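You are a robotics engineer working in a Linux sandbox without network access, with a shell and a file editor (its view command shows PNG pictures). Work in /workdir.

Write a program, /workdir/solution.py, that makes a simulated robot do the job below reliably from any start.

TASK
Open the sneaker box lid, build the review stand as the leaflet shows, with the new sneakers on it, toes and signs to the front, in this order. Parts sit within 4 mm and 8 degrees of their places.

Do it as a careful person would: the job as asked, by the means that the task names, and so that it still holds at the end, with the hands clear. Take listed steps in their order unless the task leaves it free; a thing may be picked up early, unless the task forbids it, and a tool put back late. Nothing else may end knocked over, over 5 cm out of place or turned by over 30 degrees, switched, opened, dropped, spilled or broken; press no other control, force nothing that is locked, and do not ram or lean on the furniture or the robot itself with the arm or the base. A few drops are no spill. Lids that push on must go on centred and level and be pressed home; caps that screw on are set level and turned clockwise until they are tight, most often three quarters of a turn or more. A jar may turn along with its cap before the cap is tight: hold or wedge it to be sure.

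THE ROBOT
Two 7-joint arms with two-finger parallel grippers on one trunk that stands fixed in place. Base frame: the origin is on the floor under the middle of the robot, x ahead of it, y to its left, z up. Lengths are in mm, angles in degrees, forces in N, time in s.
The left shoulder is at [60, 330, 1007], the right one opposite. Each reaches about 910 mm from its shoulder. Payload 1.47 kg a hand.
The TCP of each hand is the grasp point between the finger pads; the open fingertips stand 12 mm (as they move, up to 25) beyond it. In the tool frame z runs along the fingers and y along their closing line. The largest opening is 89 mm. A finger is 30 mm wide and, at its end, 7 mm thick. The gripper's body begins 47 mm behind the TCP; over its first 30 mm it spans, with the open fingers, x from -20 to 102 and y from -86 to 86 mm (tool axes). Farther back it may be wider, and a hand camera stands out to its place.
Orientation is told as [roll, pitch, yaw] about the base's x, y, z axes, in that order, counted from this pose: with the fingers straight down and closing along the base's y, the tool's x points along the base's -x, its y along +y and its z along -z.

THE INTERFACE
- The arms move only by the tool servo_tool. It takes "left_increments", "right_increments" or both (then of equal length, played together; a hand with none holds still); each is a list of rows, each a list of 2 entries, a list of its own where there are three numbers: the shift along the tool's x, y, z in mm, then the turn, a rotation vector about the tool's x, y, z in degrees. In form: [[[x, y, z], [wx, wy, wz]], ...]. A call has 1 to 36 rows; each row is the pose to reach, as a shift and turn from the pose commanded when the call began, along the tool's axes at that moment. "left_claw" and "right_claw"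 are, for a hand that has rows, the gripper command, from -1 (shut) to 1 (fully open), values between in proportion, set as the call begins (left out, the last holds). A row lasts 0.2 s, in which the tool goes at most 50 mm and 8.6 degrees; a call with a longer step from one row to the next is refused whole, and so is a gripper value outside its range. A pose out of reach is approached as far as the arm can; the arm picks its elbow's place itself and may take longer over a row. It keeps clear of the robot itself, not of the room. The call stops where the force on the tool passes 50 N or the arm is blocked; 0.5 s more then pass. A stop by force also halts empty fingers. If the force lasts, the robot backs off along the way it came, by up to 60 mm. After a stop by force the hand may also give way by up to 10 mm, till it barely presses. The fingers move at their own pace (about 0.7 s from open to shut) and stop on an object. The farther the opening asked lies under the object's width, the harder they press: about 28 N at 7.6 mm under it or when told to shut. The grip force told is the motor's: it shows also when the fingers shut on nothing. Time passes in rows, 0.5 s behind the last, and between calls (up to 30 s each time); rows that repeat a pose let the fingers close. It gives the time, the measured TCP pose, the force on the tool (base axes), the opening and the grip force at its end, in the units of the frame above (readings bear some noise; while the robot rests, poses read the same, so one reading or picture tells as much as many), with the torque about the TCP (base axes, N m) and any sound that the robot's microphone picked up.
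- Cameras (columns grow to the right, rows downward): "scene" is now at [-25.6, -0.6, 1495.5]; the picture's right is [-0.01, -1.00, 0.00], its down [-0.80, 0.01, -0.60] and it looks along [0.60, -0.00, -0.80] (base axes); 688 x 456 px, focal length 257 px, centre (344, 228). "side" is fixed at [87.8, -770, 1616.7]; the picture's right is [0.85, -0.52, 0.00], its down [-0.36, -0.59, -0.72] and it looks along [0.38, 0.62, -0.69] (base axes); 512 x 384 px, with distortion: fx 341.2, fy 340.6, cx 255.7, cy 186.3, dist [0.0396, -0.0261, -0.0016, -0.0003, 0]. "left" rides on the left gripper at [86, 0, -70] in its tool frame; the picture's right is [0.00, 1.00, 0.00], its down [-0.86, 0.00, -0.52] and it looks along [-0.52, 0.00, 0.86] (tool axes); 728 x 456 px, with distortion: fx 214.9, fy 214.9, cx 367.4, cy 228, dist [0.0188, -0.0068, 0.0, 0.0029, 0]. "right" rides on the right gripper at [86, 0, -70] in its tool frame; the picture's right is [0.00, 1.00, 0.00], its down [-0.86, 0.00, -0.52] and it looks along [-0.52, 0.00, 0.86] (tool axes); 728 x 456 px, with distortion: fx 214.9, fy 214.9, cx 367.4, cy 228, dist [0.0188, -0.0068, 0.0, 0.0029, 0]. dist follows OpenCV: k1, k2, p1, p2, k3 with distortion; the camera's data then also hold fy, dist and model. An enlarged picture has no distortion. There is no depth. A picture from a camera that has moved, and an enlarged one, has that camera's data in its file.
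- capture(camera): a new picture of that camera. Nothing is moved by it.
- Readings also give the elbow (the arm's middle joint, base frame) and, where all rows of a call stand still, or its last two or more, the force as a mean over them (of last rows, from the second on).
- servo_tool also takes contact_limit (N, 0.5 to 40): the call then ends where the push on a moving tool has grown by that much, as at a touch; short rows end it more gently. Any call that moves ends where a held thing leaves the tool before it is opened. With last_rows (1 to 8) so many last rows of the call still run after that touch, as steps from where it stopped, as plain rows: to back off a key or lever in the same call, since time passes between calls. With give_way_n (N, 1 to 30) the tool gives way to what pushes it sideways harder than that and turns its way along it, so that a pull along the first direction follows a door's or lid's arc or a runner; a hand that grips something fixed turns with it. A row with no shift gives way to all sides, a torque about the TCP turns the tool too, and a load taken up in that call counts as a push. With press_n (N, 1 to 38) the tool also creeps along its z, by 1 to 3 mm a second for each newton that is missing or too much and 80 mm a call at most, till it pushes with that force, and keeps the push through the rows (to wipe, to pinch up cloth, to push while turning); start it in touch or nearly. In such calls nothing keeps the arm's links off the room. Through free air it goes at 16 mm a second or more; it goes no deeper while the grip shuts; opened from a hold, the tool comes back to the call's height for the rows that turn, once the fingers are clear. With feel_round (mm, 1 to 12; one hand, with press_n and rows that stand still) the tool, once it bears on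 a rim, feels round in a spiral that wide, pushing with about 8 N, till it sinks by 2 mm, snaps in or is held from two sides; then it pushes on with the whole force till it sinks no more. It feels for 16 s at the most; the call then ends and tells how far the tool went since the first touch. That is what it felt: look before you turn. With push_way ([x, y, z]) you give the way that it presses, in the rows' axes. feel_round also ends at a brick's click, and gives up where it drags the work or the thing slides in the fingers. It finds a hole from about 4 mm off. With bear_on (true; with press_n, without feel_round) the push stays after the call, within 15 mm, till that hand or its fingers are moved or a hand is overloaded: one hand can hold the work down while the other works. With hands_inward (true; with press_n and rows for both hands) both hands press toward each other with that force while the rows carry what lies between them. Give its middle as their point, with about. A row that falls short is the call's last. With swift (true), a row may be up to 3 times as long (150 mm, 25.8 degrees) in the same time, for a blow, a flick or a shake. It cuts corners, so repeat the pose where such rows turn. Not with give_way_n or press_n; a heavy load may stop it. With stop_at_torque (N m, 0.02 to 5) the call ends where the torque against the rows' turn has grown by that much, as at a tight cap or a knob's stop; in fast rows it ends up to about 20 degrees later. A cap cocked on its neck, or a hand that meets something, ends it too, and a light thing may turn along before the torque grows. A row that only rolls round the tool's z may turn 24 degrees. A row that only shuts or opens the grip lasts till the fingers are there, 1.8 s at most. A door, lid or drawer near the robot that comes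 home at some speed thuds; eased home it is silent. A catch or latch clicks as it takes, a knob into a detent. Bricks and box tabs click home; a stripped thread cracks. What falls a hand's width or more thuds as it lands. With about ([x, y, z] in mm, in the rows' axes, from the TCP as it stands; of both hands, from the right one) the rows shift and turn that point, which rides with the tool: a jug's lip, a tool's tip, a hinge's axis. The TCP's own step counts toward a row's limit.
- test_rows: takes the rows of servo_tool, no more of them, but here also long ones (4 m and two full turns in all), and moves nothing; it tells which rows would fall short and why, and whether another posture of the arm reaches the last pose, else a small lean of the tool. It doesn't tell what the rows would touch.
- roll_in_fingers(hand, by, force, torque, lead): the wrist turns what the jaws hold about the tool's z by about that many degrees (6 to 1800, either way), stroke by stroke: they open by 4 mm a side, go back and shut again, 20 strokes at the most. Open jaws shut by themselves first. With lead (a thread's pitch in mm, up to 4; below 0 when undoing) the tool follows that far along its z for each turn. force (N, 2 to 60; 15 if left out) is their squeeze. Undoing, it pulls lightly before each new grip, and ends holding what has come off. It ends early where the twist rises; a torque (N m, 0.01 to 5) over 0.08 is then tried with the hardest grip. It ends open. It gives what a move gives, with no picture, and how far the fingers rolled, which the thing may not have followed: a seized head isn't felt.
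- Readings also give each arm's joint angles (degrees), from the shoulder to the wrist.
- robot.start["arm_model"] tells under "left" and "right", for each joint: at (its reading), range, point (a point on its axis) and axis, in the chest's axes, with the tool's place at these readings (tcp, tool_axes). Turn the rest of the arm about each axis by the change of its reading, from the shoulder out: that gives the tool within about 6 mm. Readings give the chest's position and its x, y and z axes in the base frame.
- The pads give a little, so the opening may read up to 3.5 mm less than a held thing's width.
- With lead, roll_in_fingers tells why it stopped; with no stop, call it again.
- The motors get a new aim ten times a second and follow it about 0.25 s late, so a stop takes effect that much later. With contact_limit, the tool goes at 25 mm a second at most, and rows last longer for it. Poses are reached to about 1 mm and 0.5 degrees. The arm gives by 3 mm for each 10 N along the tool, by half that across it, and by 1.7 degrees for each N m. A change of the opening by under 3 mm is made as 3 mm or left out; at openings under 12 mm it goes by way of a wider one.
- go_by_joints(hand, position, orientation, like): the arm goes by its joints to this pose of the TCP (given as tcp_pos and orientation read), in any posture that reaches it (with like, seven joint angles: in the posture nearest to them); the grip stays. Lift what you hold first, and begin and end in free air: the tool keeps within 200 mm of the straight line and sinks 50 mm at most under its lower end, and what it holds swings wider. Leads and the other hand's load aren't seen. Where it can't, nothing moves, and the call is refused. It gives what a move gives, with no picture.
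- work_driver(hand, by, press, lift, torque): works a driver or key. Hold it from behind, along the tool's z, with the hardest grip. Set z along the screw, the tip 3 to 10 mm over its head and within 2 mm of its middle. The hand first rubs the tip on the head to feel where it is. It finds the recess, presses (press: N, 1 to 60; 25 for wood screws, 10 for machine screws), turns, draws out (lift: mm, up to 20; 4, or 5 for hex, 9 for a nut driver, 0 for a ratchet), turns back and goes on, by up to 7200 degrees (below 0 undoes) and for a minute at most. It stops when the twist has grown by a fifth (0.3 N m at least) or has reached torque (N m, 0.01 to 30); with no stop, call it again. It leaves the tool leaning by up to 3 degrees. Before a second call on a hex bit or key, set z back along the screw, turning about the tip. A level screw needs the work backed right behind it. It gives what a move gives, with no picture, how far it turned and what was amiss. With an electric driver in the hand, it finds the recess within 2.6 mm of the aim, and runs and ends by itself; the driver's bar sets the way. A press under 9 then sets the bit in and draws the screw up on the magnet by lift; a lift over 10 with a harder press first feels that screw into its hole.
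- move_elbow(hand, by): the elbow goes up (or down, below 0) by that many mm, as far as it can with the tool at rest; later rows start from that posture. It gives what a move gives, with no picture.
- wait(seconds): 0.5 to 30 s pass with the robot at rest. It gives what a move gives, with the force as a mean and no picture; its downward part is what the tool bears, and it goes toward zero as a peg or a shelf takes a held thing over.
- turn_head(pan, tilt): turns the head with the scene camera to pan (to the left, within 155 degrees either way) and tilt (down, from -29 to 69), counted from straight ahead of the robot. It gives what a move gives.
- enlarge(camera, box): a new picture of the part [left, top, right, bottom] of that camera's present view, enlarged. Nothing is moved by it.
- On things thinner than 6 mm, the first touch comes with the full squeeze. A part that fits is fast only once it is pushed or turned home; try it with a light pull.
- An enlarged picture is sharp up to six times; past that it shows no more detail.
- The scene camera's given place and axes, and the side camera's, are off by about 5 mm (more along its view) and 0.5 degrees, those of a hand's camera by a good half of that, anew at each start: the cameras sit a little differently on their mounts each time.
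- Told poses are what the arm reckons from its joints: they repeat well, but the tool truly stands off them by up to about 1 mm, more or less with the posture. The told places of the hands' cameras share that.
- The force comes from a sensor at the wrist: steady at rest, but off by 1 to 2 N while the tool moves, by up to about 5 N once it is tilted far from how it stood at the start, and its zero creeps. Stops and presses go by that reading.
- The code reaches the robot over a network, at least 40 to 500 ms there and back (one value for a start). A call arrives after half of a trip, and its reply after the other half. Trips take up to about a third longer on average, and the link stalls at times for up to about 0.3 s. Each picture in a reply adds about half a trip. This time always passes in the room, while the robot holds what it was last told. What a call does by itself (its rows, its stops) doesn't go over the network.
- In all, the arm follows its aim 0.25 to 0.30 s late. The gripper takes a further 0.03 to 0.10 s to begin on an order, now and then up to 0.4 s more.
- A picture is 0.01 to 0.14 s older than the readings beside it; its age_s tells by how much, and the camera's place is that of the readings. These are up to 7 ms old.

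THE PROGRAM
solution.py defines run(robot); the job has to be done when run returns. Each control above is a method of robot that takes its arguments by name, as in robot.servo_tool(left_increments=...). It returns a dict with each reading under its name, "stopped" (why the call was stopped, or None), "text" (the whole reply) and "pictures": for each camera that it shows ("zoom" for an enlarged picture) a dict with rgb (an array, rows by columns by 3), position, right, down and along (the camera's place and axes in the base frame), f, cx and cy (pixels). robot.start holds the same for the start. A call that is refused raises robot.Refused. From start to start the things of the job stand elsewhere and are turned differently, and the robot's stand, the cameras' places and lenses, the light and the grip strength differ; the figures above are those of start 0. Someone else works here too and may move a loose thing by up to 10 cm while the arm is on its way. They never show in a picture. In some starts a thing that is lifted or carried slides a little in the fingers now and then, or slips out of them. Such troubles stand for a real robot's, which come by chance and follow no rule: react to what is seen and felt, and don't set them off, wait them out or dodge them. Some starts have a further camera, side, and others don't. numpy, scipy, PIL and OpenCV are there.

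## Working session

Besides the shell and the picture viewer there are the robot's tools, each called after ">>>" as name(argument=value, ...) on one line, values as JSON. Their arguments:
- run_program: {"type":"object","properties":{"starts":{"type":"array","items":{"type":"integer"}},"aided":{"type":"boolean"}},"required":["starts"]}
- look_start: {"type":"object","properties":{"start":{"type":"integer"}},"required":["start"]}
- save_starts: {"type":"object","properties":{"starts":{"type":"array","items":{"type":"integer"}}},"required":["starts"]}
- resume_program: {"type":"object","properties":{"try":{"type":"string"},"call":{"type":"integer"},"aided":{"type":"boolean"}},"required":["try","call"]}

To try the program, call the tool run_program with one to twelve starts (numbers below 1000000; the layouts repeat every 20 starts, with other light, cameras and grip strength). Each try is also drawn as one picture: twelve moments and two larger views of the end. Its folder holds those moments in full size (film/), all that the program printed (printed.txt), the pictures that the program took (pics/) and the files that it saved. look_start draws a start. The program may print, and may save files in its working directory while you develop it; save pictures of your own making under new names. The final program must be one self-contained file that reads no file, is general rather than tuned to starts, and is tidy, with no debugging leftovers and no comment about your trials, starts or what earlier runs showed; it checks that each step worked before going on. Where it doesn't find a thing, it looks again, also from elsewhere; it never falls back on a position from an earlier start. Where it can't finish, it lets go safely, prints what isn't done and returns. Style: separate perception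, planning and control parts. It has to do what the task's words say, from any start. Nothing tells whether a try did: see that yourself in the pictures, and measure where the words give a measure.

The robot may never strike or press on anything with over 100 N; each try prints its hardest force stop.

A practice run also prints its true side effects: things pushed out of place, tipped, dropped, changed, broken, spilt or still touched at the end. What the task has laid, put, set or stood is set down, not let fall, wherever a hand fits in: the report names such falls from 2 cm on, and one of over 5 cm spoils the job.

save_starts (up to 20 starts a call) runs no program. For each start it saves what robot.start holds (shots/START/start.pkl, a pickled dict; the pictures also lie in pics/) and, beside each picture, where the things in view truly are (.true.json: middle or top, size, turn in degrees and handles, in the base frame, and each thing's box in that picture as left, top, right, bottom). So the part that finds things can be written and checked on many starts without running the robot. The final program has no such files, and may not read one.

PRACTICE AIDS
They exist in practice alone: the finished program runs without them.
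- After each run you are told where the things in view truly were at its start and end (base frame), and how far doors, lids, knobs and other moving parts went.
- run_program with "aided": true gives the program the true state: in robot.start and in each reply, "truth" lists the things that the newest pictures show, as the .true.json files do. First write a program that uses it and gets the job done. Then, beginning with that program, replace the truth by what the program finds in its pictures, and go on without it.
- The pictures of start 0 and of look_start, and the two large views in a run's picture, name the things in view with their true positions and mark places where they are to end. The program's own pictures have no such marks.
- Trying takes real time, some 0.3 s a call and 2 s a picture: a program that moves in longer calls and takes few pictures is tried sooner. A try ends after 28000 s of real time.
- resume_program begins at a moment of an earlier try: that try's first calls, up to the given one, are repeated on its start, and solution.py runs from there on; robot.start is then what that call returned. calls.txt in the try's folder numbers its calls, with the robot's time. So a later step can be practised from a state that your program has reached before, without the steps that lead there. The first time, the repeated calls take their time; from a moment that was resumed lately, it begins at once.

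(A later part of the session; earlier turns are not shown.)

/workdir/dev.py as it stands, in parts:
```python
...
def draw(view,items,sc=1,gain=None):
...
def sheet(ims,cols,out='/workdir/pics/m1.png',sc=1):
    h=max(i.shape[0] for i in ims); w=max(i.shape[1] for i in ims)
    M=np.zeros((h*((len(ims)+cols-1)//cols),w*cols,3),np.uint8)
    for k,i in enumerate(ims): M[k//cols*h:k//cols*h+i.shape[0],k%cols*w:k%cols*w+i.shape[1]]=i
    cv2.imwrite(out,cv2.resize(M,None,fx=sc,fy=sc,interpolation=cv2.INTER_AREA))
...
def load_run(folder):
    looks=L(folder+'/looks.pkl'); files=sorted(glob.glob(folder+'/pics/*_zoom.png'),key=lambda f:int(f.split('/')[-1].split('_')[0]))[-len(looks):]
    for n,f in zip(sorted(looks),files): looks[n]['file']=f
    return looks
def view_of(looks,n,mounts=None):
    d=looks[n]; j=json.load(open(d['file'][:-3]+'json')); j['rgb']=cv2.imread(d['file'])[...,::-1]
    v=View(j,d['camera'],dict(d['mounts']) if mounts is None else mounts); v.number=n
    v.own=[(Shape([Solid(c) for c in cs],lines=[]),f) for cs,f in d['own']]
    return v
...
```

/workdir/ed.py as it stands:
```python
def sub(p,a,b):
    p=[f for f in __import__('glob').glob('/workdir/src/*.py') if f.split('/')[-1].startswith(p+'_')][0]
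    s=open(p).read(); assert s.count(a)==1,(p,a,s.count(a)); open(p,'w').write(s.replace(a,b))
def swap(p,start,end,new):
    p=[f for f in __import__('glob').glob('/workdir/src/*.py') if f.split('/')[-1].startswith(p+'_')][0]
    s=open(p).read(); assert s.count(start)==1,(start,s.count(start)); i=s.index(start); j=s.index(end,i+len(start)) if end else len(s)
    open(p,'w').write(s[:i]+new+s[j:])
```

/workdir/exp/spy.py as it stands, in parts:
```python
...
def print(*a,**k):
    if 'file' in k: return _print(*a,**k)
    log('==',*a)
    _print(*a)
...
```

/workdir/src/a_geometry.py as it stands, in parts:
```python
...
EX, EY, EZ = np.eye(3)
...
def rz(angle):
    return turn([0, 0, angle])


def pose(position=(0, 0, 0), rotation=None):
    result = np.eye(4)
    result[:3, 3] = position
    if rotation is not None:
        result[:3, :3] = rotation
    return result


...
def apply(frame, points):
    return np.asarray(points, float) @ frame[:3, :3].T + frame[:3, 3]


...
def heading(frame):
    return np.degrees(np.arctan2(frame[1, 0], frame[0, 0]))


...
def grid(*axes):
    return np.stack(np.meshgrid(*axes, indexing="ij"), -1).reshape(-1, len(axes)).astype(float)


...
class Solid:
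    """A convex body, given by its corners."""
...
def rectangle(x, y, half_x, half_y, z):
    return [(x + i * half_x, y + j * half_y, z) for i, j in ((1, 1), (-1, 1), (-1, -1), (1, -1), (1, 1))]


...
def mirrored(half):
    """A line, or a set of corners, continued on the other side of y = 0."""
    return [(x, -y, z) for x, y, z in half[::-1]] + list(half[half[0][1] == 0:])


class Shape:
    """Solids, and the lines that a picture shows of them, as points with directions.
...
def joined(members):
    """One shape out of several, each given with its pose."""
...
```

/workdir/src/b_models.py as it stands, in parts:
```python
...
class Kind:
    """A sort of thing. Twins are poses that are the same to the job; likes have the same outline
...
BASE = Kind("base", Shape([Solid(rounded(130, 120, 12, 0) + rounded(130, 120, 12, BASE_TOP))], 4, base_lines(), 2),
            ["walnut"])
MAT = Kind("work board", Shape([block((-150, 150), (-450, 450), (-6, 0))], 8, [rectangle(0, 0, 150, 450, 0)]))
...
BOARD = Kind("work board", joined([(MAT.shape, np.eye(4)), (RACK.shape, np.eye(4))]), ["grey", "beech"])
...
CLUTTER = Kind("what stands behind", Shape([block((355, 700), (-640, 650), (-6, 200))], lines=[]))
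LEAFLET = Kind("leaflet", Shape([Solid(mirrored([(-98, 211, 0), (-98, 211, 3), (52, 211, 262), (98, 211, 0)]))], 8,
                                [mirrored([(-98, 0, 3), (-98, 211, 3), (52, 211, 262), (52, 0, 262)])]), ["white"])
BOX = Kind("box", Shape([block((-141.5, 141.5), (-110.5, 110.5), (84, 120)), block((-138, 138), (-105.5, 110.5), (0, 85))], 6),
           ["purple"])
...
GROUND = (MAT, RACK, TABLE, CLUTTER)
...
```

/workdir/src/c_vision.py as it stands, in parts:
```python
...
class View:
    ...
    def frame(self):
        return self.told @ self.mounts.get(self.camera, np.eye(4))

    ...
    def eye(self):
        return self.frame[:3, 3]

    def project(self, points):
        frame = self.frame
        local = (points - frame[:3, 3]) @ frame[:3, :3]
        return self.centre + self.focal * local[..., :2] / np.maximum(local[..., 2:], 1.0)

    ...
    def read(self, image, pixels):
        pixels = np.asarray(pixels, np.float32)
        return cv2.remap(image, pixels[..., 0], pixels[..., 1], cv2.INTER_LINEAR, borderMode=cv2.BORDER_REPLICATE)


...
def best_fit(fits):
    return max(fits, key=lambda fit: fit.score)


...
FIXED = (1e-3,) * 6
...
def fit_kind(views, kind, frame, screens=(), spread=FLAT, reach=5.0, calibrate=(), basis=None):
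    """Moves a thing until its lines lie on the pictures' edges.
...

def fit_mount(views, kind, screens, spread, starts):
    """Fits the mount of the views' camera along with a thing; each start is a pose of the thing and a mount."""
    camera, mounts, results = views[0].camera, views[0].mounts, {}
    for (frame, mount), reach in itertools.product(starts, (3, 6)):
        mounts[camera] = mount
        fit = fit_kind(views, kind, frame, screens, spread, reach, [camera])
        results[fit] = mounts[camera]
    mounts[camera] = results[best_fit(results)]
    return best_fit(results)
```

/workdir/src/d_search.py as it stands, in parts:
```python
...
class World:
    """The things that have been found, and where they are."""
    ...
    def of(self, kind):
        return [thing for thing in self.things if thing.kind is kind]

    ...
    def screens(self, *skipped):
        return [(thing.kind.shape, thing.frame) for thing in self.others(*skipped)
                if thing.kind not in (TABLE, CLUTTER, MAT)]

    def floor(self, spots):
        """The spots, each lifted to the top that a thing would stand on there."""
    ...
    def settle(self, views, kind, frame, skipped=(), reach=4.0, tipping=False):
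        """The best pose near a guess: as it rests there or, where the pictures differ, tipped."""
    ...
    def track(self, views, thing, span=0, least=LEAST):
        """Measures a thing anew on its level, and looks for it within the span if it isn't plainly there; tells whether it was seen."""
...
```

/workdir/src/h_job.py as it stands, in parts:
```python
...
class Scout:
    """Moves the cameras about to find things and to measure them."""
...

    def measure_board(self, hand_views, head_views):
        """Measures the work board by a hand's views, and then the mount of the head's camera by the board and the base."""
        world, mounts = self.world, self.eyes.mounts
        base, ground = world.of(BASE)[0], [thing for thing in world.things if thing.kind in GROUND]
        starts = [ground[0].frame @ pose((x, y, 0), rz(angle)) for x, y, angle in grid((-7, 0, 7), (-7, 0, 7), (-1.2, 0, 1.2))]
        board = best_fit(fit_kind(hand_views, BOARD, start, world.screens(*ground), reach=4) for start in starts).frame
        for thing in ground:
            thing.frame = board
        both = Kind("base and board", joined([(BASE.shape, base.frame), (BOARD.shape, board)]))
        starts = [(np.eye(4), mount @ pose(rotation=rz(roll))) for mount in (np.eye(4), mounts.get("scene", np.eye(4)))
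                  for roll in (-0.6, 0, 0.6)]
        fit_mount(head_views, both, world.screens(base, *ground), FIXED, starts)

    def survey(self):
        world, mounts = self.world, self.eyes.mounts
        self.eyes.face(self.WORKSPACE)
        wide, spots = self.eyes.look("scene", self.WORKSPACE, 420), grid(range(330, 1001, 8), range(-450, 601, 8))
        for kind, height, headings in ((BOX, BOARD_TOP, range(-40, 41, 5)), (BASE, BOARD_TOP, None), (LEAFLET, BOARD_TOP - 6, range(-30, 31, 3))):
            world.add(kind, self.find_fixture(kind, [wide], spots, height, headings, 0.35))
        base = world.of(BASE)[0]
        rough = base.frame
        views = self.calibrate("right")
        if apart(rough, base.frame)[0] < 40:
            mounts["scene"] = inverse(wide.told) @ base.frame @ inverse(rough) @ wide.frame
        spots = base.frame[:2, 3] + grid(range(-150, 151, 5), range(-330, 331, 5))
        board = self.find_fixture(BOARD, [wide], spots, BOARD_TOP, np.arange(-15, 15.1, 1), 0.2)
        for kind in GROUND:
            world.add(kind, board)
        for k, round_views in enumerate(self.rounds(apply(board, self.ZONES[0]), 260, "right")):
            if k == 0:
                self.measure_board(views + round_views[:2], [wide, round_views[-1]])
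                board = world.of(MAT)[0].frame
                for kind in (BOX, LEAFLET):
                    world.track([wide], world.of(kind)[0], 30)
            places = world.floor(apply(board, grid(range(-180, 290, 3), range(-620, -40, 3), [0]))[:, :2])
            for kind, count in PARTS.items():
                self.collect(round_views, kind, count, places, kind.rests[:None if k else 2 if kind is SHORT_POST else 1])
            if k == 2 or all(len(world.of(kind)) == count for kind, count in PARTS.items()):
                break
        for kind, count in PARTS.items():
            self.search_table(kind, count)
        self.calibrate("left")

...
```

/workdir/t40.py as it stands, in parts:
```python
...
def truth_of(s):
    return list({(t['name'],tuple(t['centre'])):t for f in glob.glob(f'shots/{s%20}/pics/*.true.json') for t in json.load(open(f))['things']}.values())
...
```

```bash
cd /workdir && cat > t42.py <<'EOF'
from dev import *
import sys,time,types
from t40 import truth_of
class Done(Exception): pass
ims=[]
for run in sys.argv[1:]:
    looks=load_run('runs/'+run); s=int(run.split('start')[1]); T=truth_of(s); k=sorted(looks); mounts={}
    X,Y,_=[t for t in T if t['name']=='sneaker box lid'][0]['centre']; it=iter(k); seen=[]
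    def look(*a):
        v=view_of(looks,next(it),mounts); seen.append(v); return v
    eyes=types.SimpleNamespace(mounts=mounts,face=lambda t:0,look=look); W=World(); sc=Scout(eyes,W,None,None); sc.view_from=look
    def collect(*a): raise Done
    sc.collect=collect
    try: sc.survey()
    except Done: pass
    leaf=W.of(LEAFLET)[0]; true=pose((X+259,Y-241,710))
    print(run,[ (t['name'],t['centre']) for t in T if 'leaf' in t['name']][:1])
    for nm,vs in (('wide',seen[:1]),('all',seen),('hand',seen[1:-1])):
        o=[]
        for st in (leaf.frame,true):
            f=W.settle(vs,LEAFLET,st,[leaf]); o.append(((f.frame[:2,3]-true[:2,3]).round(),round(float(heading(f.frame)),1),round(float(f.score),2)))
        print('  ',nm,o)
    ims.append(draw(seen[0],[(LEAFLET.shape,leaf.frame),(LEAFLET.shape,true)]))
    ims.append(draw(seen[-2],[(LEAFLET.shape,leaf.frame),(LEAFLET.shape,true)]))
sheet(ims,2)
EOF
python3 t42.py 025_start33 026_start58
```

```text
025_start33 []
   wide [(array([18., -4.]), 0.1, 0.55), (array([ 2., -1.]), 0.3, 0.62)]
   all [(array([ 7., -2.]), 0.1, 0.45), (array([ 3., -2.]), -1.6, 0.6)]
   hand [(array([7., 3.]), 0.1, 0.53), (array([ 4., -2.]), -1.8, 0.65)]
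026_start58 []
   wide [(array([11., 14.]), 0.2, 0.64), (array([10.,  1.]), 0.4, 0.42)]
   all [(array([11., 14.]), 0.3, 0.81), (array([-9., -4.]), -0.2, 0.42)]
   hand [(array([11., 13.]), 0.3, 0.87), (array([-9., -4.]), -0.2, 0.61)]
```

View /workdir/pics/m1.png

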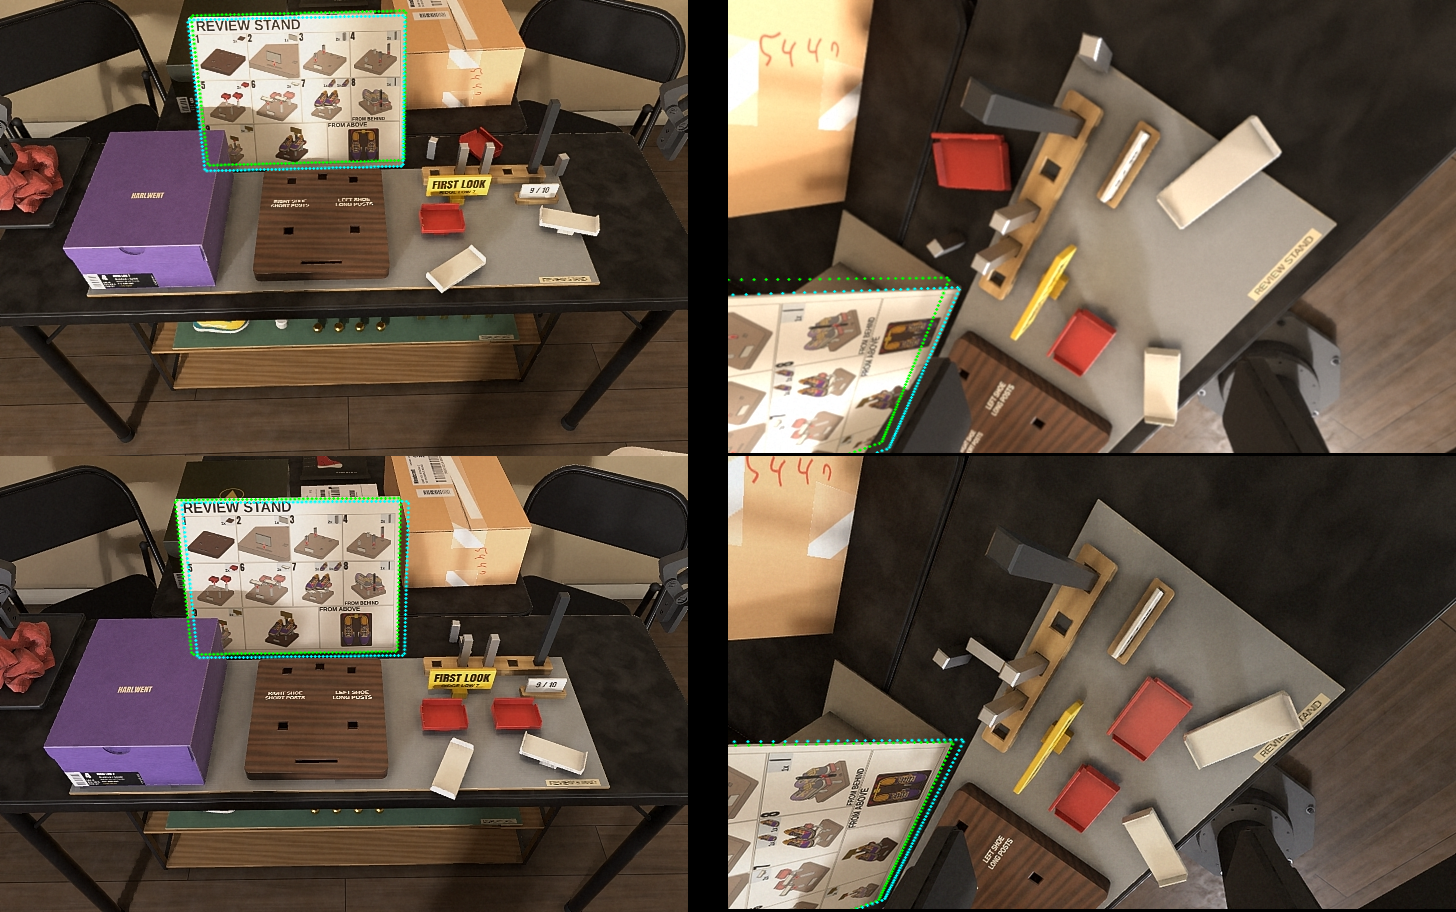

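```bash
cd /workdir && cat > e1.py <<'EOF'
from ed import *
sub('c','''def fit_mount(views,''','''def fit_about(views, kind, frame, screens, shift):
    """The best of fits that start all around a pose, for a large thing whose edges lie among similar ones."""
    starts = [frame @ pose((x, y, 0), rz(angle)) for x, y, angle in grid(*[(-shift, 0, shift)] * 2, (-1.2, 0, 1.2))]
    return best_fit(fit_kind(views, kind, start, screens, reach=4) for start in starts)


def fit_mount(views,''')
swap('h','''    def measure_board(self''','''    def survey(self):''','''    def measure_fixtures(self, hand_views, head_views):
        """Measures the work board by a hand's views, the head's camera by the board and the base, and then the rest."""
        world, mounts = self.world, self.eyes.mounts
        ground = [thing for thing in world.things if thing.kind in GROUND]
        base, box, leaflet = (world.of(kind)[0] for kind in (BASE, BOX, LEAFLET))
        board = fit_about(hand_views, BOARD, ground[0].frame, world.screens(*ground), 7).frame
        for thing in ground:
            thing.frame = board
        both = Kind("base and board", joined([(BASE.shape, base.frame), (BOARD.shape, board)]))
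        starts = [(np.eye(4), mount @ pose(rotation=rz(roll))) for mount in (np.eye(4), mounts.get("scene", np.eye(4)))
                  for roll in (-0.6, 0, 0.6)]
        fit_mount(head_views, both, world.screens(base, *ground), FIXED, starts)
        world.track(head_views[:1], box, 30)
        leaflet.frame = fit_about(hand_views + head_views[:1], LEAFLET, leaflet.frame, world.screens(leaflet), 14).frame

''')
swap('h','''                self.measure_board(views +''','''            places = world.floor(apply(board, grid(range(-180''','''                self.measure_fixtures(views + round_views[:2], [wide, round_views[-1]])
                board = world.of(MAT)[0].frame
''')
EOF
python3 e1.py
(python3 t41.py 025_start35 025_start21 026_start49 025_start33 025_start34 024_start1 024_start10 > /tmp/a.txt &) ; python3 t41.py 024_start14 024_start6 026_start33 026_start34 026_start43 026_start45 026_start58 | sed 's/mount.*box/box/'; sleep 3; sed 's/mount.*box/box/' /tmp/a.txt
```

```text
start14 box [5. 2.] leaf [ 8. -1.] 13s
start6 box [2. 3.] leaf [ 2. 12.] 11s
start33 box [2. 0.] leaf [7. 7.] 12s
start34 box [3. 2.] leaf [ 6. -1.] 14s
start43 box [ 5. -0.] leaf [ 6. -5.] 14s
start45 box [3. 1.] leaf [9. 2.] 12s
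start58 box [3. 1.] leaf [15. 22.] 13s
start35 box [0. 2.] leaf [13. -0.] 13s
start21 box [3. 2.] leaf [8. 8.] 13s
start49 box [4. 1.] leaf [8. 6.] 13s
start33 box [2. 1.] leaf [7. 7.] 13s
start34 box [4. 2.] leaf [ 6. -1.] 12s
start1 box [-2. -0.] leaf [9. 9.] 12s
start10 box [5. 1.] leaf [-7.  1.] 14s
```

```bash
cd /workdir && cat > t43.py <<'EOF'
from dev import *
import sys,time,types
from t40 import truth_of
class Done(Exception): pass
ims=[]
for run in sys.argv[1:]:
    looks=load_run('runs/'+run); s=int(run.split('start')[1]); T=truth_of(s); k=sorted(looks); mounts={}
    X,Y,_=[t for t in T if t['name']=='sneaker box lid'][0]['centre']; it=iter(k); seen=[]
    def look(*a):
        v=view_of(looks,next(it),mounts); seen.append(v); return v
    eyes=types.SimpleNamespace(mounts=mounts,face=lambda t:0,look=look); W=World(); sc=Scout(eyes,W,None,None); sc.view_from=look
    def collect(*a): raise Done
    sc.collect=collect
    try: sc.survey()
    except Done: pass
    true=pose((X+259,Y-241,710))
    a=np.array([-98,0,3.]); b=np.array([52,0,262.]); L_=np.linalg.norm(b-a); u=(b-a)/L_
    ss=np.arange(L_+30,-30,-1.); ys=np.arange(240,-240,-1.)
    P=a+ss[:,None,None]*u+ys[None,:,None]*EY
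    for v in (seen[0],seen[2],seen[-2]):
        im=v.read(np.ascontiguousarray(v.rgb[...,::-1]),v.project(apply(true,P)))
        cv2.rectangle(im,(29,30),(451,int(30+L_)),(0,255,0),1); ims.append(im)
sheet(ims,3)
EOF
python3 t43.py 025_start33 026_start58 026_start45
```

```text
(no output)
```

View /workdir/pics/m1.png

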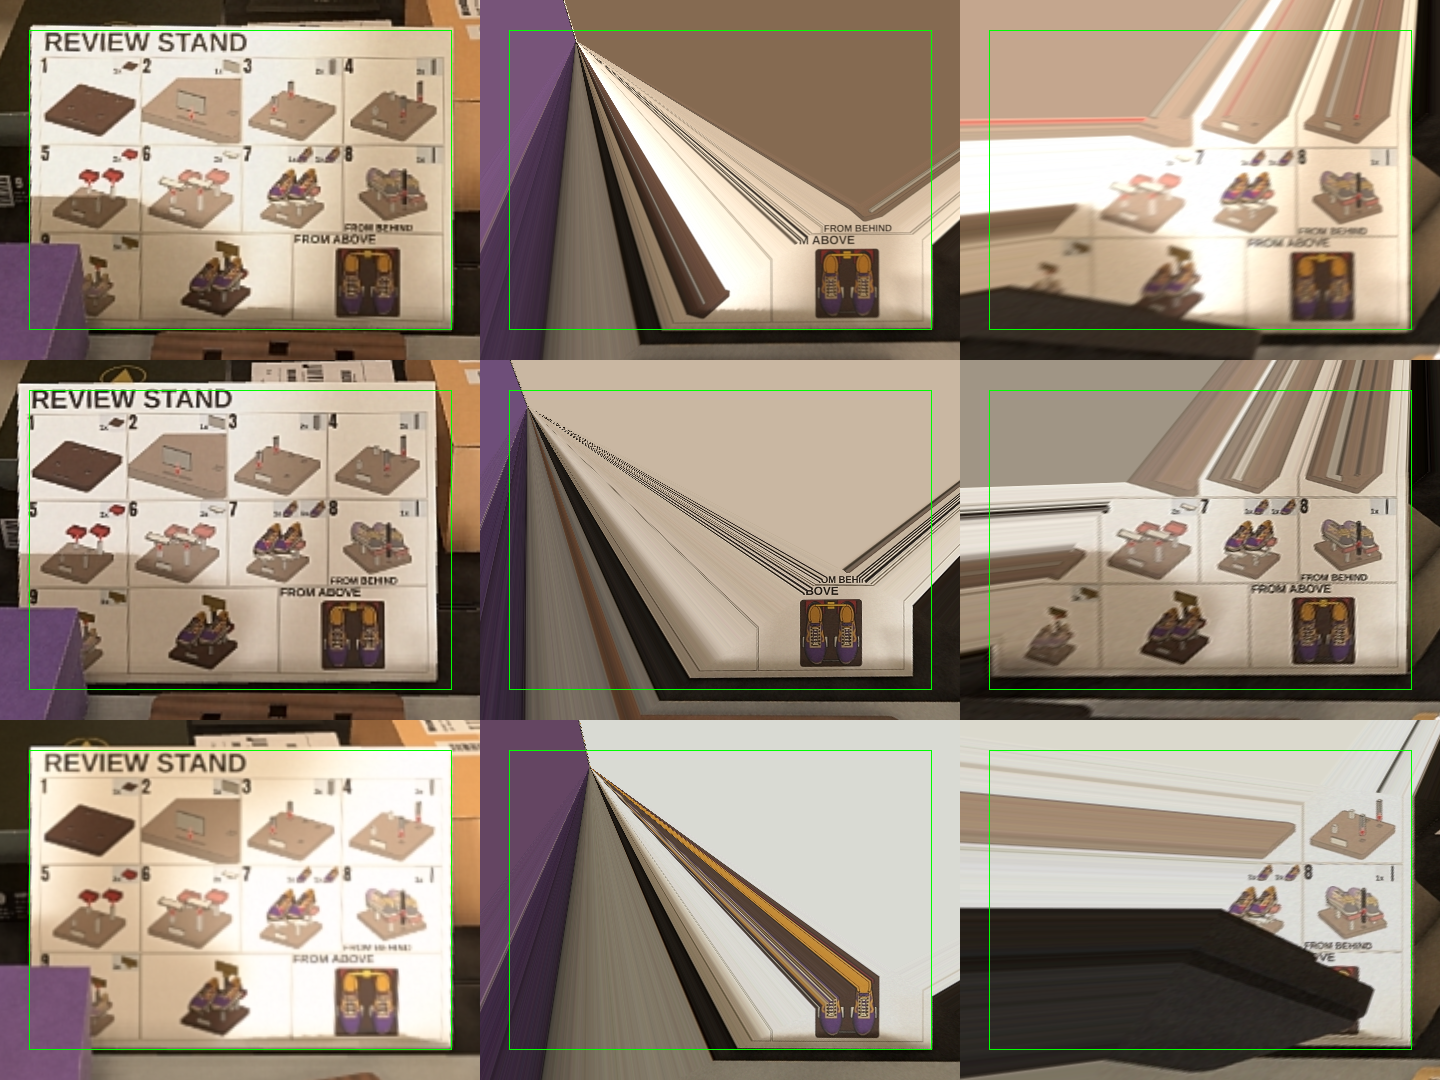

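```bash
cd /workdir && cat > e1.py <<'EOF'
from ed import *
swap('b','''LEAFLET = Kind(''','''BOX = Kind("box"''','''

def leaflet_outline(half_width, low, high):
    """A rectangle on the leaflet's leaning sheet."""
    corners = [(0, low), (half_width, low), (half_width, high), (0, high)]
    return mirrored([(-98 + 0.5 * up, y, 3 + 0.866 * up) for y, up in corners])


LEAFLET = Kind("leaflet", Shape([Solid(leaflet_outline(211, 0, 302) + mirrored([(-98, 211, 0), (98, 211, 0)]))], 8,
                                [leaflet_outline(211, 0, 302), leaflet_outline(202.5, 6.5, 273)]), ["white"])
''')
EOF
python3 e1.py
(python3 t41.py 025_start35 025_start21 026_start49 025_start33 025_start34 024_start1 024_start10 > /tmp/a.txt &) ; python3 t41.py 024_start14 024_start6 026_start33 026_start34 026_start43 026_start45 026_start58 | sed 's/mount.*box/box/'; sleep 3; sed 's/mount.*box/box/' /tmp/a.txt
```

```text
start14 box [5. 2.] leaf [ 3. -1.] 14s
start6 box [2. 3.] leaf [2. 3.] 13s
start33 box [2. 0.] leaf [ 0. -3.] 14s
start34 box [3. 2.] leaf [ 1. -0.] 14s
start43 box [ 5. -0.] leaf [ 1. -4.] 15s
start45 box [3. 1.] leaf [ 2. -0.] 13s
start58 box [4. 1.] leaf [11. 14.] 12s
start35 box [0. 2.] leaf [13. -0.] 14s
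start21 box [3. 2.] leaf [1. 1.] 15s
start49 box [4. 1.] leaf [ 2. -2.] 14s
start33 box [2. 1.] leaf [ 0. -2.] 14s
start34 box [4. 2.] leaf [ 1. -0.] 14s
start1 box [-2. -0.] leaf [2. 4.] 13s
```

```bash
cd /workdir && grep -h " hold " runs/02[345]_*/log.txt | wc -l; grep " hold " runs/02[345]_*/log.txt | sed 's/runs\///; s/log.txt: *[0-9]* #[0-9]* *//' | awk '{print}' | cut -c1-220 | grep -v "\[-\?0\.[0-9]* \+-\?0\.[0-9]* \+-\?0\.[0-9]*\] \[\|\[ 0\.[0-9]* \+-\?0\.[0-9]* \+-\?0\.[0-9]*\] \[" | head -60
```

```text
129
023_start2/hold [73, 74] 0.77 n137 [-1.1  0.1 -0.6] [0.1 0.9 0.1] was ERR[-0.9  1.1  0.6] yaw0 tilt 0.4/1 now ERR[ 1.1  0.7 -0.8] yaw-1 tilt 1.1/1
023_start2/hold [93, 94] 0.84 n81 [0.  0.1 0. ] [-0.  0.  0.] was ERR[-1.   0.  -0.2] yaw0 tilt 0.3/0 now ERR[-1.   0.1 -0.2] yaw0 tilt 0.3/0
023_start2/hold [113, 114] 0.71 n68 [0.1 0.  0. ] [ 0.  -0.1 -0. ] was ERR[ 0.6 -0.4  0.9] yaw-0 tilt 0.3/1 now ERR[ 0.5 -0.5  0.9] yaw0 tilt 0.3/1
023_start2/hold [140, 141] 0.86 n68 [ 1.5  0.3 -1.5] [-0.2 -1.8 -0. ] was ERR[-0.9 -0.4  0.6] yaw0 tilt 0.3/1 now ERR[-0.6  0.2  2.2] yaw0 tilt 2.1/1
023_start2/hold [160, 161] 0.83 n132 [ 0.1  0.  -0. ] [0.  0.4 0. ] was ERR[-0.6  0.2  0. ] yaw0 tilt 0.0/0 now ERR[-0.6 -0.5  0.1] yaw0 tilt 0.4/0
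023_start2/hold [221, 222] 0.78 n329 [ 1.7  0.2 -1. ] [ 0.1  0.1 -0. ] was ERR[-1.1 -0.2  0.5] yaw0 tilt 0.0/0 now ERR[-0.4  0.6  0.6] yaw0 tilt 0.2/0
023_start2/hold [240, 241] 0.78 n280 [-0.2  0.  -0. ] [-0.   0.1  0. ] was ERR[-0.8  0.6  0.3] yaw0 tilt 0.2/0 now ERR[-0.8  0.4  0.3] yaw0 tilt 0.3/0
023_start2/hold [260, 261] 0.76 n299 [ 1.7 -0.   0.8] [-0.  0.  0.] was ERR[-1.  -0.3  1.8] yaw-0 tilt 0.4/1 now ERR[-1.   1.4  1. ] yaw-0 tilt 0.4/1
023_start2/hold [285, 286] 0.61 n514 [-0.   1.4  0.5] [ 0.2  0.8 -0.6] was ERR[1.2 1.9 0.3] yaw-0 tilt 0.3/1 now ERR[ 1.3 -0.2 -0.8] yaw0 tilt 0.8/1
023_start2/hold [345, 346] 0.68 n154 [-0.2  0.  -0. ] [-0.  -0.5 -0. ] was ERR[-0.1  1.1  0.3] yaw-1 tilt 0.4/1 now ERR[-0.1  0.4  0.3] yaw-0 tilt 0.7/1
023_start2/hold [365, 366] 0.72 n320 [-0.   0.1 -0. ] [-0.   0.   0.1] was ERR[-1.1  0.2  0.1] yaw0 tilt 0.4/0 now ERR[-1.   0.2  0.1] yaw0 tilt 0.3/0
024_start1/hold [90, 91] 0.82 n134 [ 2.  -0.2 -2.3] [-0.  -0.6 -0.2] was ERR[ 0.1 -0.5  0.3] yaw0 tilt 0.2/0 now ERR[-0.1 -0.5  2. ] yaw0 tilt 0.4/0
024_start1/hold [135, 136] 0.76 n80 [ 4.4 -0.  -3.7] [0.1 0.  0. ] was ERR[-0.4 -0.4 -0.3] yaw-0 tilt 0.7/1 now ERR[-0.4 -1.3  5.1] yaw-0 tilt 0.8/1
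024_start1/hold [159, 160] 0.82 n64 [ 0.2 -0.3  1.9] [0.1 0.6 0. ] was ERR[-1.2 -0.3  0.2] yaw1 tilt 0.5/1 now ERR[-0.6  0.5 -0.8] yaw1 tilt 1.0/1
024_start1/hold [210, 211] 0.58 n130 [ 6.2  0.5 -4.6] [-0.4  4.1 -0.1] was ERR[-0.2 -0.  -0.4] yaw-0 tilt 0.8/1 now ERR[ 7.  -0.9  5.9] yaw-0 tilt 4.7/1
024_start1/hold [221, 222] 0.63 n134 [ 2.3  0.2 -3.3] [-0.2  5.9 -0. ] was ERR[ 1.3  0.6 -0.7] yaw0 tilt 0.8/1 now ERR[ 5.9 -0.8  1.8] yaw0 tilt 6.6/4
024_start1/hold [232, 233] 0.60 n148 [-4.7  0.2  6.3] [ -0.3 -10.7  -0.1] was ERR[ 0.8  1.1 -0.2] yaw0 tilt 0.7/1 now ERR[-2.3 -1.1 -4.2] yaw0 tilt 10.0/1
024_start1/hold [236, 237] 0.69 n121 [ 3.2  0.3 -5.1] [ -0.  -10.5  -0.1] was ERR[ 2.1  0.1 -0.9] yaw0 tilt 0.8/1 now ERR[ 2.5 -2.3  1.4] yaw1 tilt 9.8/12
024_start1/hold [241, 242] 0.52 n86 [ 2.3 -0.3 -0.8] [ 0.1  1.9 -0.1] was ERR[ 1.8 -2.1  2.4] yaw0 tilt 0.1/2 now ERR[ 4.4 -1.7  4.4] yaw0 tilt 2.0/2
024_start1/hold [253, 254] 0.77 n97 [ 1.9 -0.6  0.2] [0.3 2.3 0. ] was ERR[ 1.5 -1.5  2.2] yaw-0 tilt 0.3/2 now ERR[ 4.4 -0.8  3.2] yaw-0 tilt 2.4/2
024_start1/hold [263, 264] 0.72 n110 [-4.8 -0.4  1.9] [ 0.   7.8 -0. ] was ERR[ 1.1 -1.2  2.1] yaw0 tilt 0.3/2 now ERR[ 0.7 -0.7  0.1] yaw0 tilt 7.5/2
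024_start1/hold [335, 336] 0.64 n286 [ 0.9  0.1 -3.2] [ 0.1 -0.2 -0.1] was ERR[ 0.3 -0.1 -0.1] yaw0 tilt 0.1/0 now ERR[0.4 0.7 3.1] yaw0 tilt 0.1/0
024_start1/hold [366, 367] 0.74 n65 [-2.8  0.3 -7.7] [-0.1 18.9  0.1] was ERR[14.5  0.9  0.2] yaw-0 tilt 0.7/160 now ERR[ 0.5  0.4 -0.2] yaw-0 tilt 18.2/160
024_start1/hold [370, 371] 0.45 n121 [-0.1 -0.   0. ] [ 0.  0. -0.] was ERR[ 0.3  0.3 -0.2] yaw-1 tilt 0.7/179 now ERR[ 0.3  0.3 -0.1] yaw-1 tilt 0.7/179
024_start1/hold [375, 376] 0.40 n122 [-0.1  0.   0. ] [-0.   0.1  0. ] was ERR[-0.1 -0.1 -0.1] yaw-0 tilt 0.6/179 now ERR[-0.1 -0.1 -0.1] yaw-0 tilt 0.5/179
024_start10/hold [152, 153] 0.81 n87 [ 0.   0.1 -0. ] [-0.   0.2  0. ] was ERR[-0.1  0.8 -0.3] yaw-0 tilt 0.2/1 now ERR[-0.1  0.7 -0.3] yaw0 tilt 0.4/1
024_start10/hold [173, 174] 0.74 n81 [ 2.6 -0.2 -1.7] [ 0.  -1.8 -0. ] was ERR[-0.6  0.4 -1.9] yaw-0 tilt 0.4/0 now ERR[-0.7 -0.1  0.8] yaw-0 tilt 2.2/0
024_start10/hold [194, 195] 0.82 n151 [-11.6   0.6  24.2] [-0.6  3.2 -0.1] was ERR[ 0.2  3.8 26.8] yaw1 tilt 0.4/4 now ERR[0.1 0.7 0.6] yaw1 tilt 2.9/4
024_start10/hold [198, 199] 0.80 n176 [-1.4  0.1  1.5] [-0.   0.9 -0. ] was ERR[1.3 0.9 1.4] yaw-0 tilt 0.2/1 now ERR[ 1.4  0.8 -0.4] yaw-0 tilt 1.0/1
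024_start10/hold [268, 269] 0.60 n381 [4.8 0.1 3.4] [-0.1 -0.5  0.1] was ERR[-0.6  0.4  6.1] yaw0 tilt 0.3/2 now ERR[-5.4  0.3  2.7] yaw0 tilt 0.7/2
024_start10/hold [278, 279] 0.57 n381 [-0.1  0.  -0. ] [-0.  0.  0.] was ERR[-2.9  0.4  5.7] yaw0 tilt 0.3/2 now ERR[-2.8  0.4  5.8] yaw0 tilt 0.3/2
024_start10/hold [289, 290] 0.56 n378 [0.1 0.  0. ] [-0. -0.  0.] was ERR[-4.8 -0.5  2.4] yaw-0 tilt 0.1/2 now ERR[-4.9 -0.5  2.4] yaw-0 tilt 0.1/2
024_start10/hold [299, 300] 0.60 n380 [-1.9 -0.   1.6] [-0.1 -2.9  0.1] was ERR[-2.3  0.7  4.9] yaw0 tilt 0.1/2 now ERR[-2.8 -0.2 -0. ] yaw-0 tilt 2.8/2
024_start10/hold [319, 320] 0.83 n321 [0.3 0.  0. ] [-0. -0.  0.] was ERR[0.3 0.3 0.8] yaw-0 tilt 0.3/0 now ERR[0.3 0.  0.7] yaw-0 tilt 0.3/0
024_start10/hold [373, 374] 0.62 n321 [0.2 0.  0. ] [ 0. -0. -0.] was ERR[0.1 0.1 0.4] yaw-0 tilt 0.2/0 now ERR[0.1 0.3 0.5] yaw-0 tilt 0.2/0
024_start10/hold [397, 398] 0.54 n245 [-0.8  2.3  1.1] [ 0.1  3.7 -0.7] was ERR[-0.4 -2.3  4.3] yaw-1 tilt 0.2/4 now ERR[-0.8  1.2 -0.5] yaw1 tilt 3.8/4
024_start10/hold [423, 424] 0.56 n335 [ 0.  -0.3  1.5] [-0.5  0.2  0.2] was ERR[-0.3  1.2  0.2] yaw1 tilt 0.3/1 now ERR[-0.7  0.6 -1.2] yaw0 tilt 0.6/1
024_start10/hold [451, 452] 0.79 n133 [0.2 0.4 1. ] [-0.4  0.6 -0.1] was ERR[ 0.1  0.5 -0.3] yaw-0 tilt 0.2/0 now ERR[ 1.   1.6 -1.2] yaw-0 tilt 0.7/0
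024_start10/hold [472, 473] 0.83 n303 [-1.   0.2  6.1] [0.2 0.3 0.4] was ERR[ 0.  -1.2  7.1] yaw-0 tilt 0.2/0 now ERR[-0.1 -0.3  1. ] yaw-1 tilt 0.3/0
024_start14/hold [124, 125] 0.86 n88 [ 1.9 -0.2 -2.3] [ 0.1 -1.6  0. ] was ERR[ 1.7  0.4 -0.2] yaw-0 tilt 0.7/0 now ERR[1.5 0.7 2.4] yaw-0 tilt 1.9/0
024_start14/hold [143, 144] 0.81 n133 [-0.1  0.1 -0. ] [-0.2 -0.1 -0. ] was ERR[ 1.6  0.1 -0.5] yaw0 tilt 0.3/0 now ERR[ 1.4 -0.2 -0.5] yaw0 tilt 0.4/0
024_start14/hold [162, 163] 0.89 n143 [-1.9  0.3  2. ] [-0.2  0.4 -0.1] was ERR[ 1.6 -0.9  0.3] yaw0 tilt 0.2/0 now ERR[ 0.6 -1.3 -1.1] yaw0 tilt 0.3/0
024_start14/hold [179, 180] 0.82 n203 [-0.1  0.3  5. ] [-0.1 -2.4 -0. ] was ERR[ 1.5 -0.8  6.1] yaw0 tilt 0.4/2 now ERR[ 1.1 -2.7  1.4] yaw0 tilt 2.6/2
024_start14/hold [223, 224] 0.84 n70 [ 1.7  0.1 -2.1] [ 0.  -0.2 -0.1] was ERR[ 0.5 -0.2 -1.3] yaw-1 tilt 0.7/179 now ERR[0.6 1.5 0.8] yaw-1 tilt 0.8/179
024_start14/hold [245, 246] 0.71 n126 [ 2.1  0.3 -3.1] [ 0.1 -1.   0.1] was ERR[ 2.2 -0.5 -1.2] yaw-1 tilt 0.9/1 now ERR[ 0.8 -1.   0.9] yaw0 tilt 1.4/1
024_start14/hold [253, 254] 0.77 n127 [ 1.5  0.3 -0.6] [-0.2  2.   0. ] was ERR[ 0.7 -1.   0.3] yaw0 tilt 0.6/1 now ERR[ 0.2 -3.6  1. ] yaw0 tilt 2.1/1
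024_start14/hold [289, 290] 0.89 n115 [ 2.3 -0.3 -2.7] [-0.   0.  -0.1] was ERR[ 1.8  0.6 -1.4] yaw-0 tilt 1.0/1 now ERR[1.5 1.2 2.1] yaw-0 tilt 1.0/1
024_start14/hold [309, 310] 0.57 n244 [ 0.1  0.  -0. ] [-0.   0.1  0. ] was ERR[ 2.5 -0.6 -1. ] yaw1 tilt 0.9/1 now ERR[ 2.6 -0.6 -0.9] yaw1 tilt 1.0/1
024_start14/hold [328, 329] 0.58 n331 [ 3.4  0.2 -0.6] [-0.1 -2.3  0.1] was ERR[ 1.3  0.5 -0.3] yaw0 tilt 0.5/1 now ERR[4.4 0.3 0.2] yaw0 tilt 1.8/1
024_start14/hold [357, 358] 0.62 n290 [0.  0.4 1.1] [-0.1 -1.2 -0. ] was ERR[ 1.8  0.1 -0.2] yaw0 tilt 0.8/1 now ERR[ 1.5  0.5 -1.3] yaw0 tilt 1.2/1
024_start14/hold [375, 376] 0.72 n313 [ 0.8 -0.  -1.4] [0.  1.1 0.1] was ERR[1.5 0.7 0.4] yaw0 tilt 1.0/1 now ERR[1.4 1.8 1.8] yaw0 tilt 1.7/1
024_start14/hold [398, 399] 0.58 n449 [-0.8  1.4  0.3] [0.6 0.2 0.5] was ERR[1.7 2.5 0.5] yaw-0 tilt 0.9/2 now ERR[1.3 1.6 0.2] yaw-1 tilt 1.3/2
024_start14/hold [433, 434] 0.53 n515 [ 0.3 -0.8  1. ] [-1.4  0.2 -0.7] was ERR[ 0.1  0.9 -0.5] yaw-1 tilt 1.0/2 now ERR[ 0.8  0.7 -0.8] yaw-1 tilt 1.7/2
024_start14/hold [461, 462] 0.69 n270 [ 1.2 -1.2  2.8] [-1.9  0.9 -0.8] was ERR[-0.9  2.7 -0.1] yaw-2 tilt 0.7/1 now ERR[ 2.   3.7 -1.3] yaw-3 tilt 2.4/1
024_start14/hold [533, 534] 0.72 n137 [-3.  -0.2 -1.1] [ 0.2  6.8 -0.1] was ERR[11.3  0.2 -0.4] yaw0 tilt 0.6/174 now ERR[ 2.1 -0.2  0.2] yaw0 tilt 6.2/174
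024_start14/hold [537, 538] 0.62 n108 [0.  0.1 0. ] [-0.1  0.1  0.1] was ERR[ 1.8 -0.2  1.1] yaw-1 tilt 0.8/178 now ERR[1.6 0.  1. ] yaw-1 tilt 0.7/178
024_start14/hold [548, 549] 0.64 n136 [-1.7  0.1 -1.6] [-0.   6.7  0. ] was ERR[4.  0.9 1.4] yaw6 tilt 0.8/178 now ERR[ 0.  -0.3  1.3] yaw15 tilt 5.9/174
024_start6/hold [81, 82] 0.71 n307 [-0.9  0.1  1.7] [-0.  -0.5  0.1] was ERR[2.3 1.1 0.1] yaw1 tilt 0.1/0 now ERR[ 1.3  1.  -1.6] yaw1 tilt 0.4/0
024_start6/hold [123, 124] 0.68 n53 [ 1.4  0.5 -0.1] [-0.2 -0.5  0.2] was ERR[0.8 1.9 1.5] yaw0 tilt 0.0/1 now ERR[-0.2  2.5  0.9] yaw0 tilt 0.6/1
024_start6/hold [144, 145] 0.69 n62 [ 1.6 -0.  -1.3] [-0.  -0.1 -0. ] was ERR[-0.3  1.9 -0.1] yaw0 tilt 0.3/1 now ERR[-0.4  2.6  1.8] yaw0 tilt 0.4/1
```

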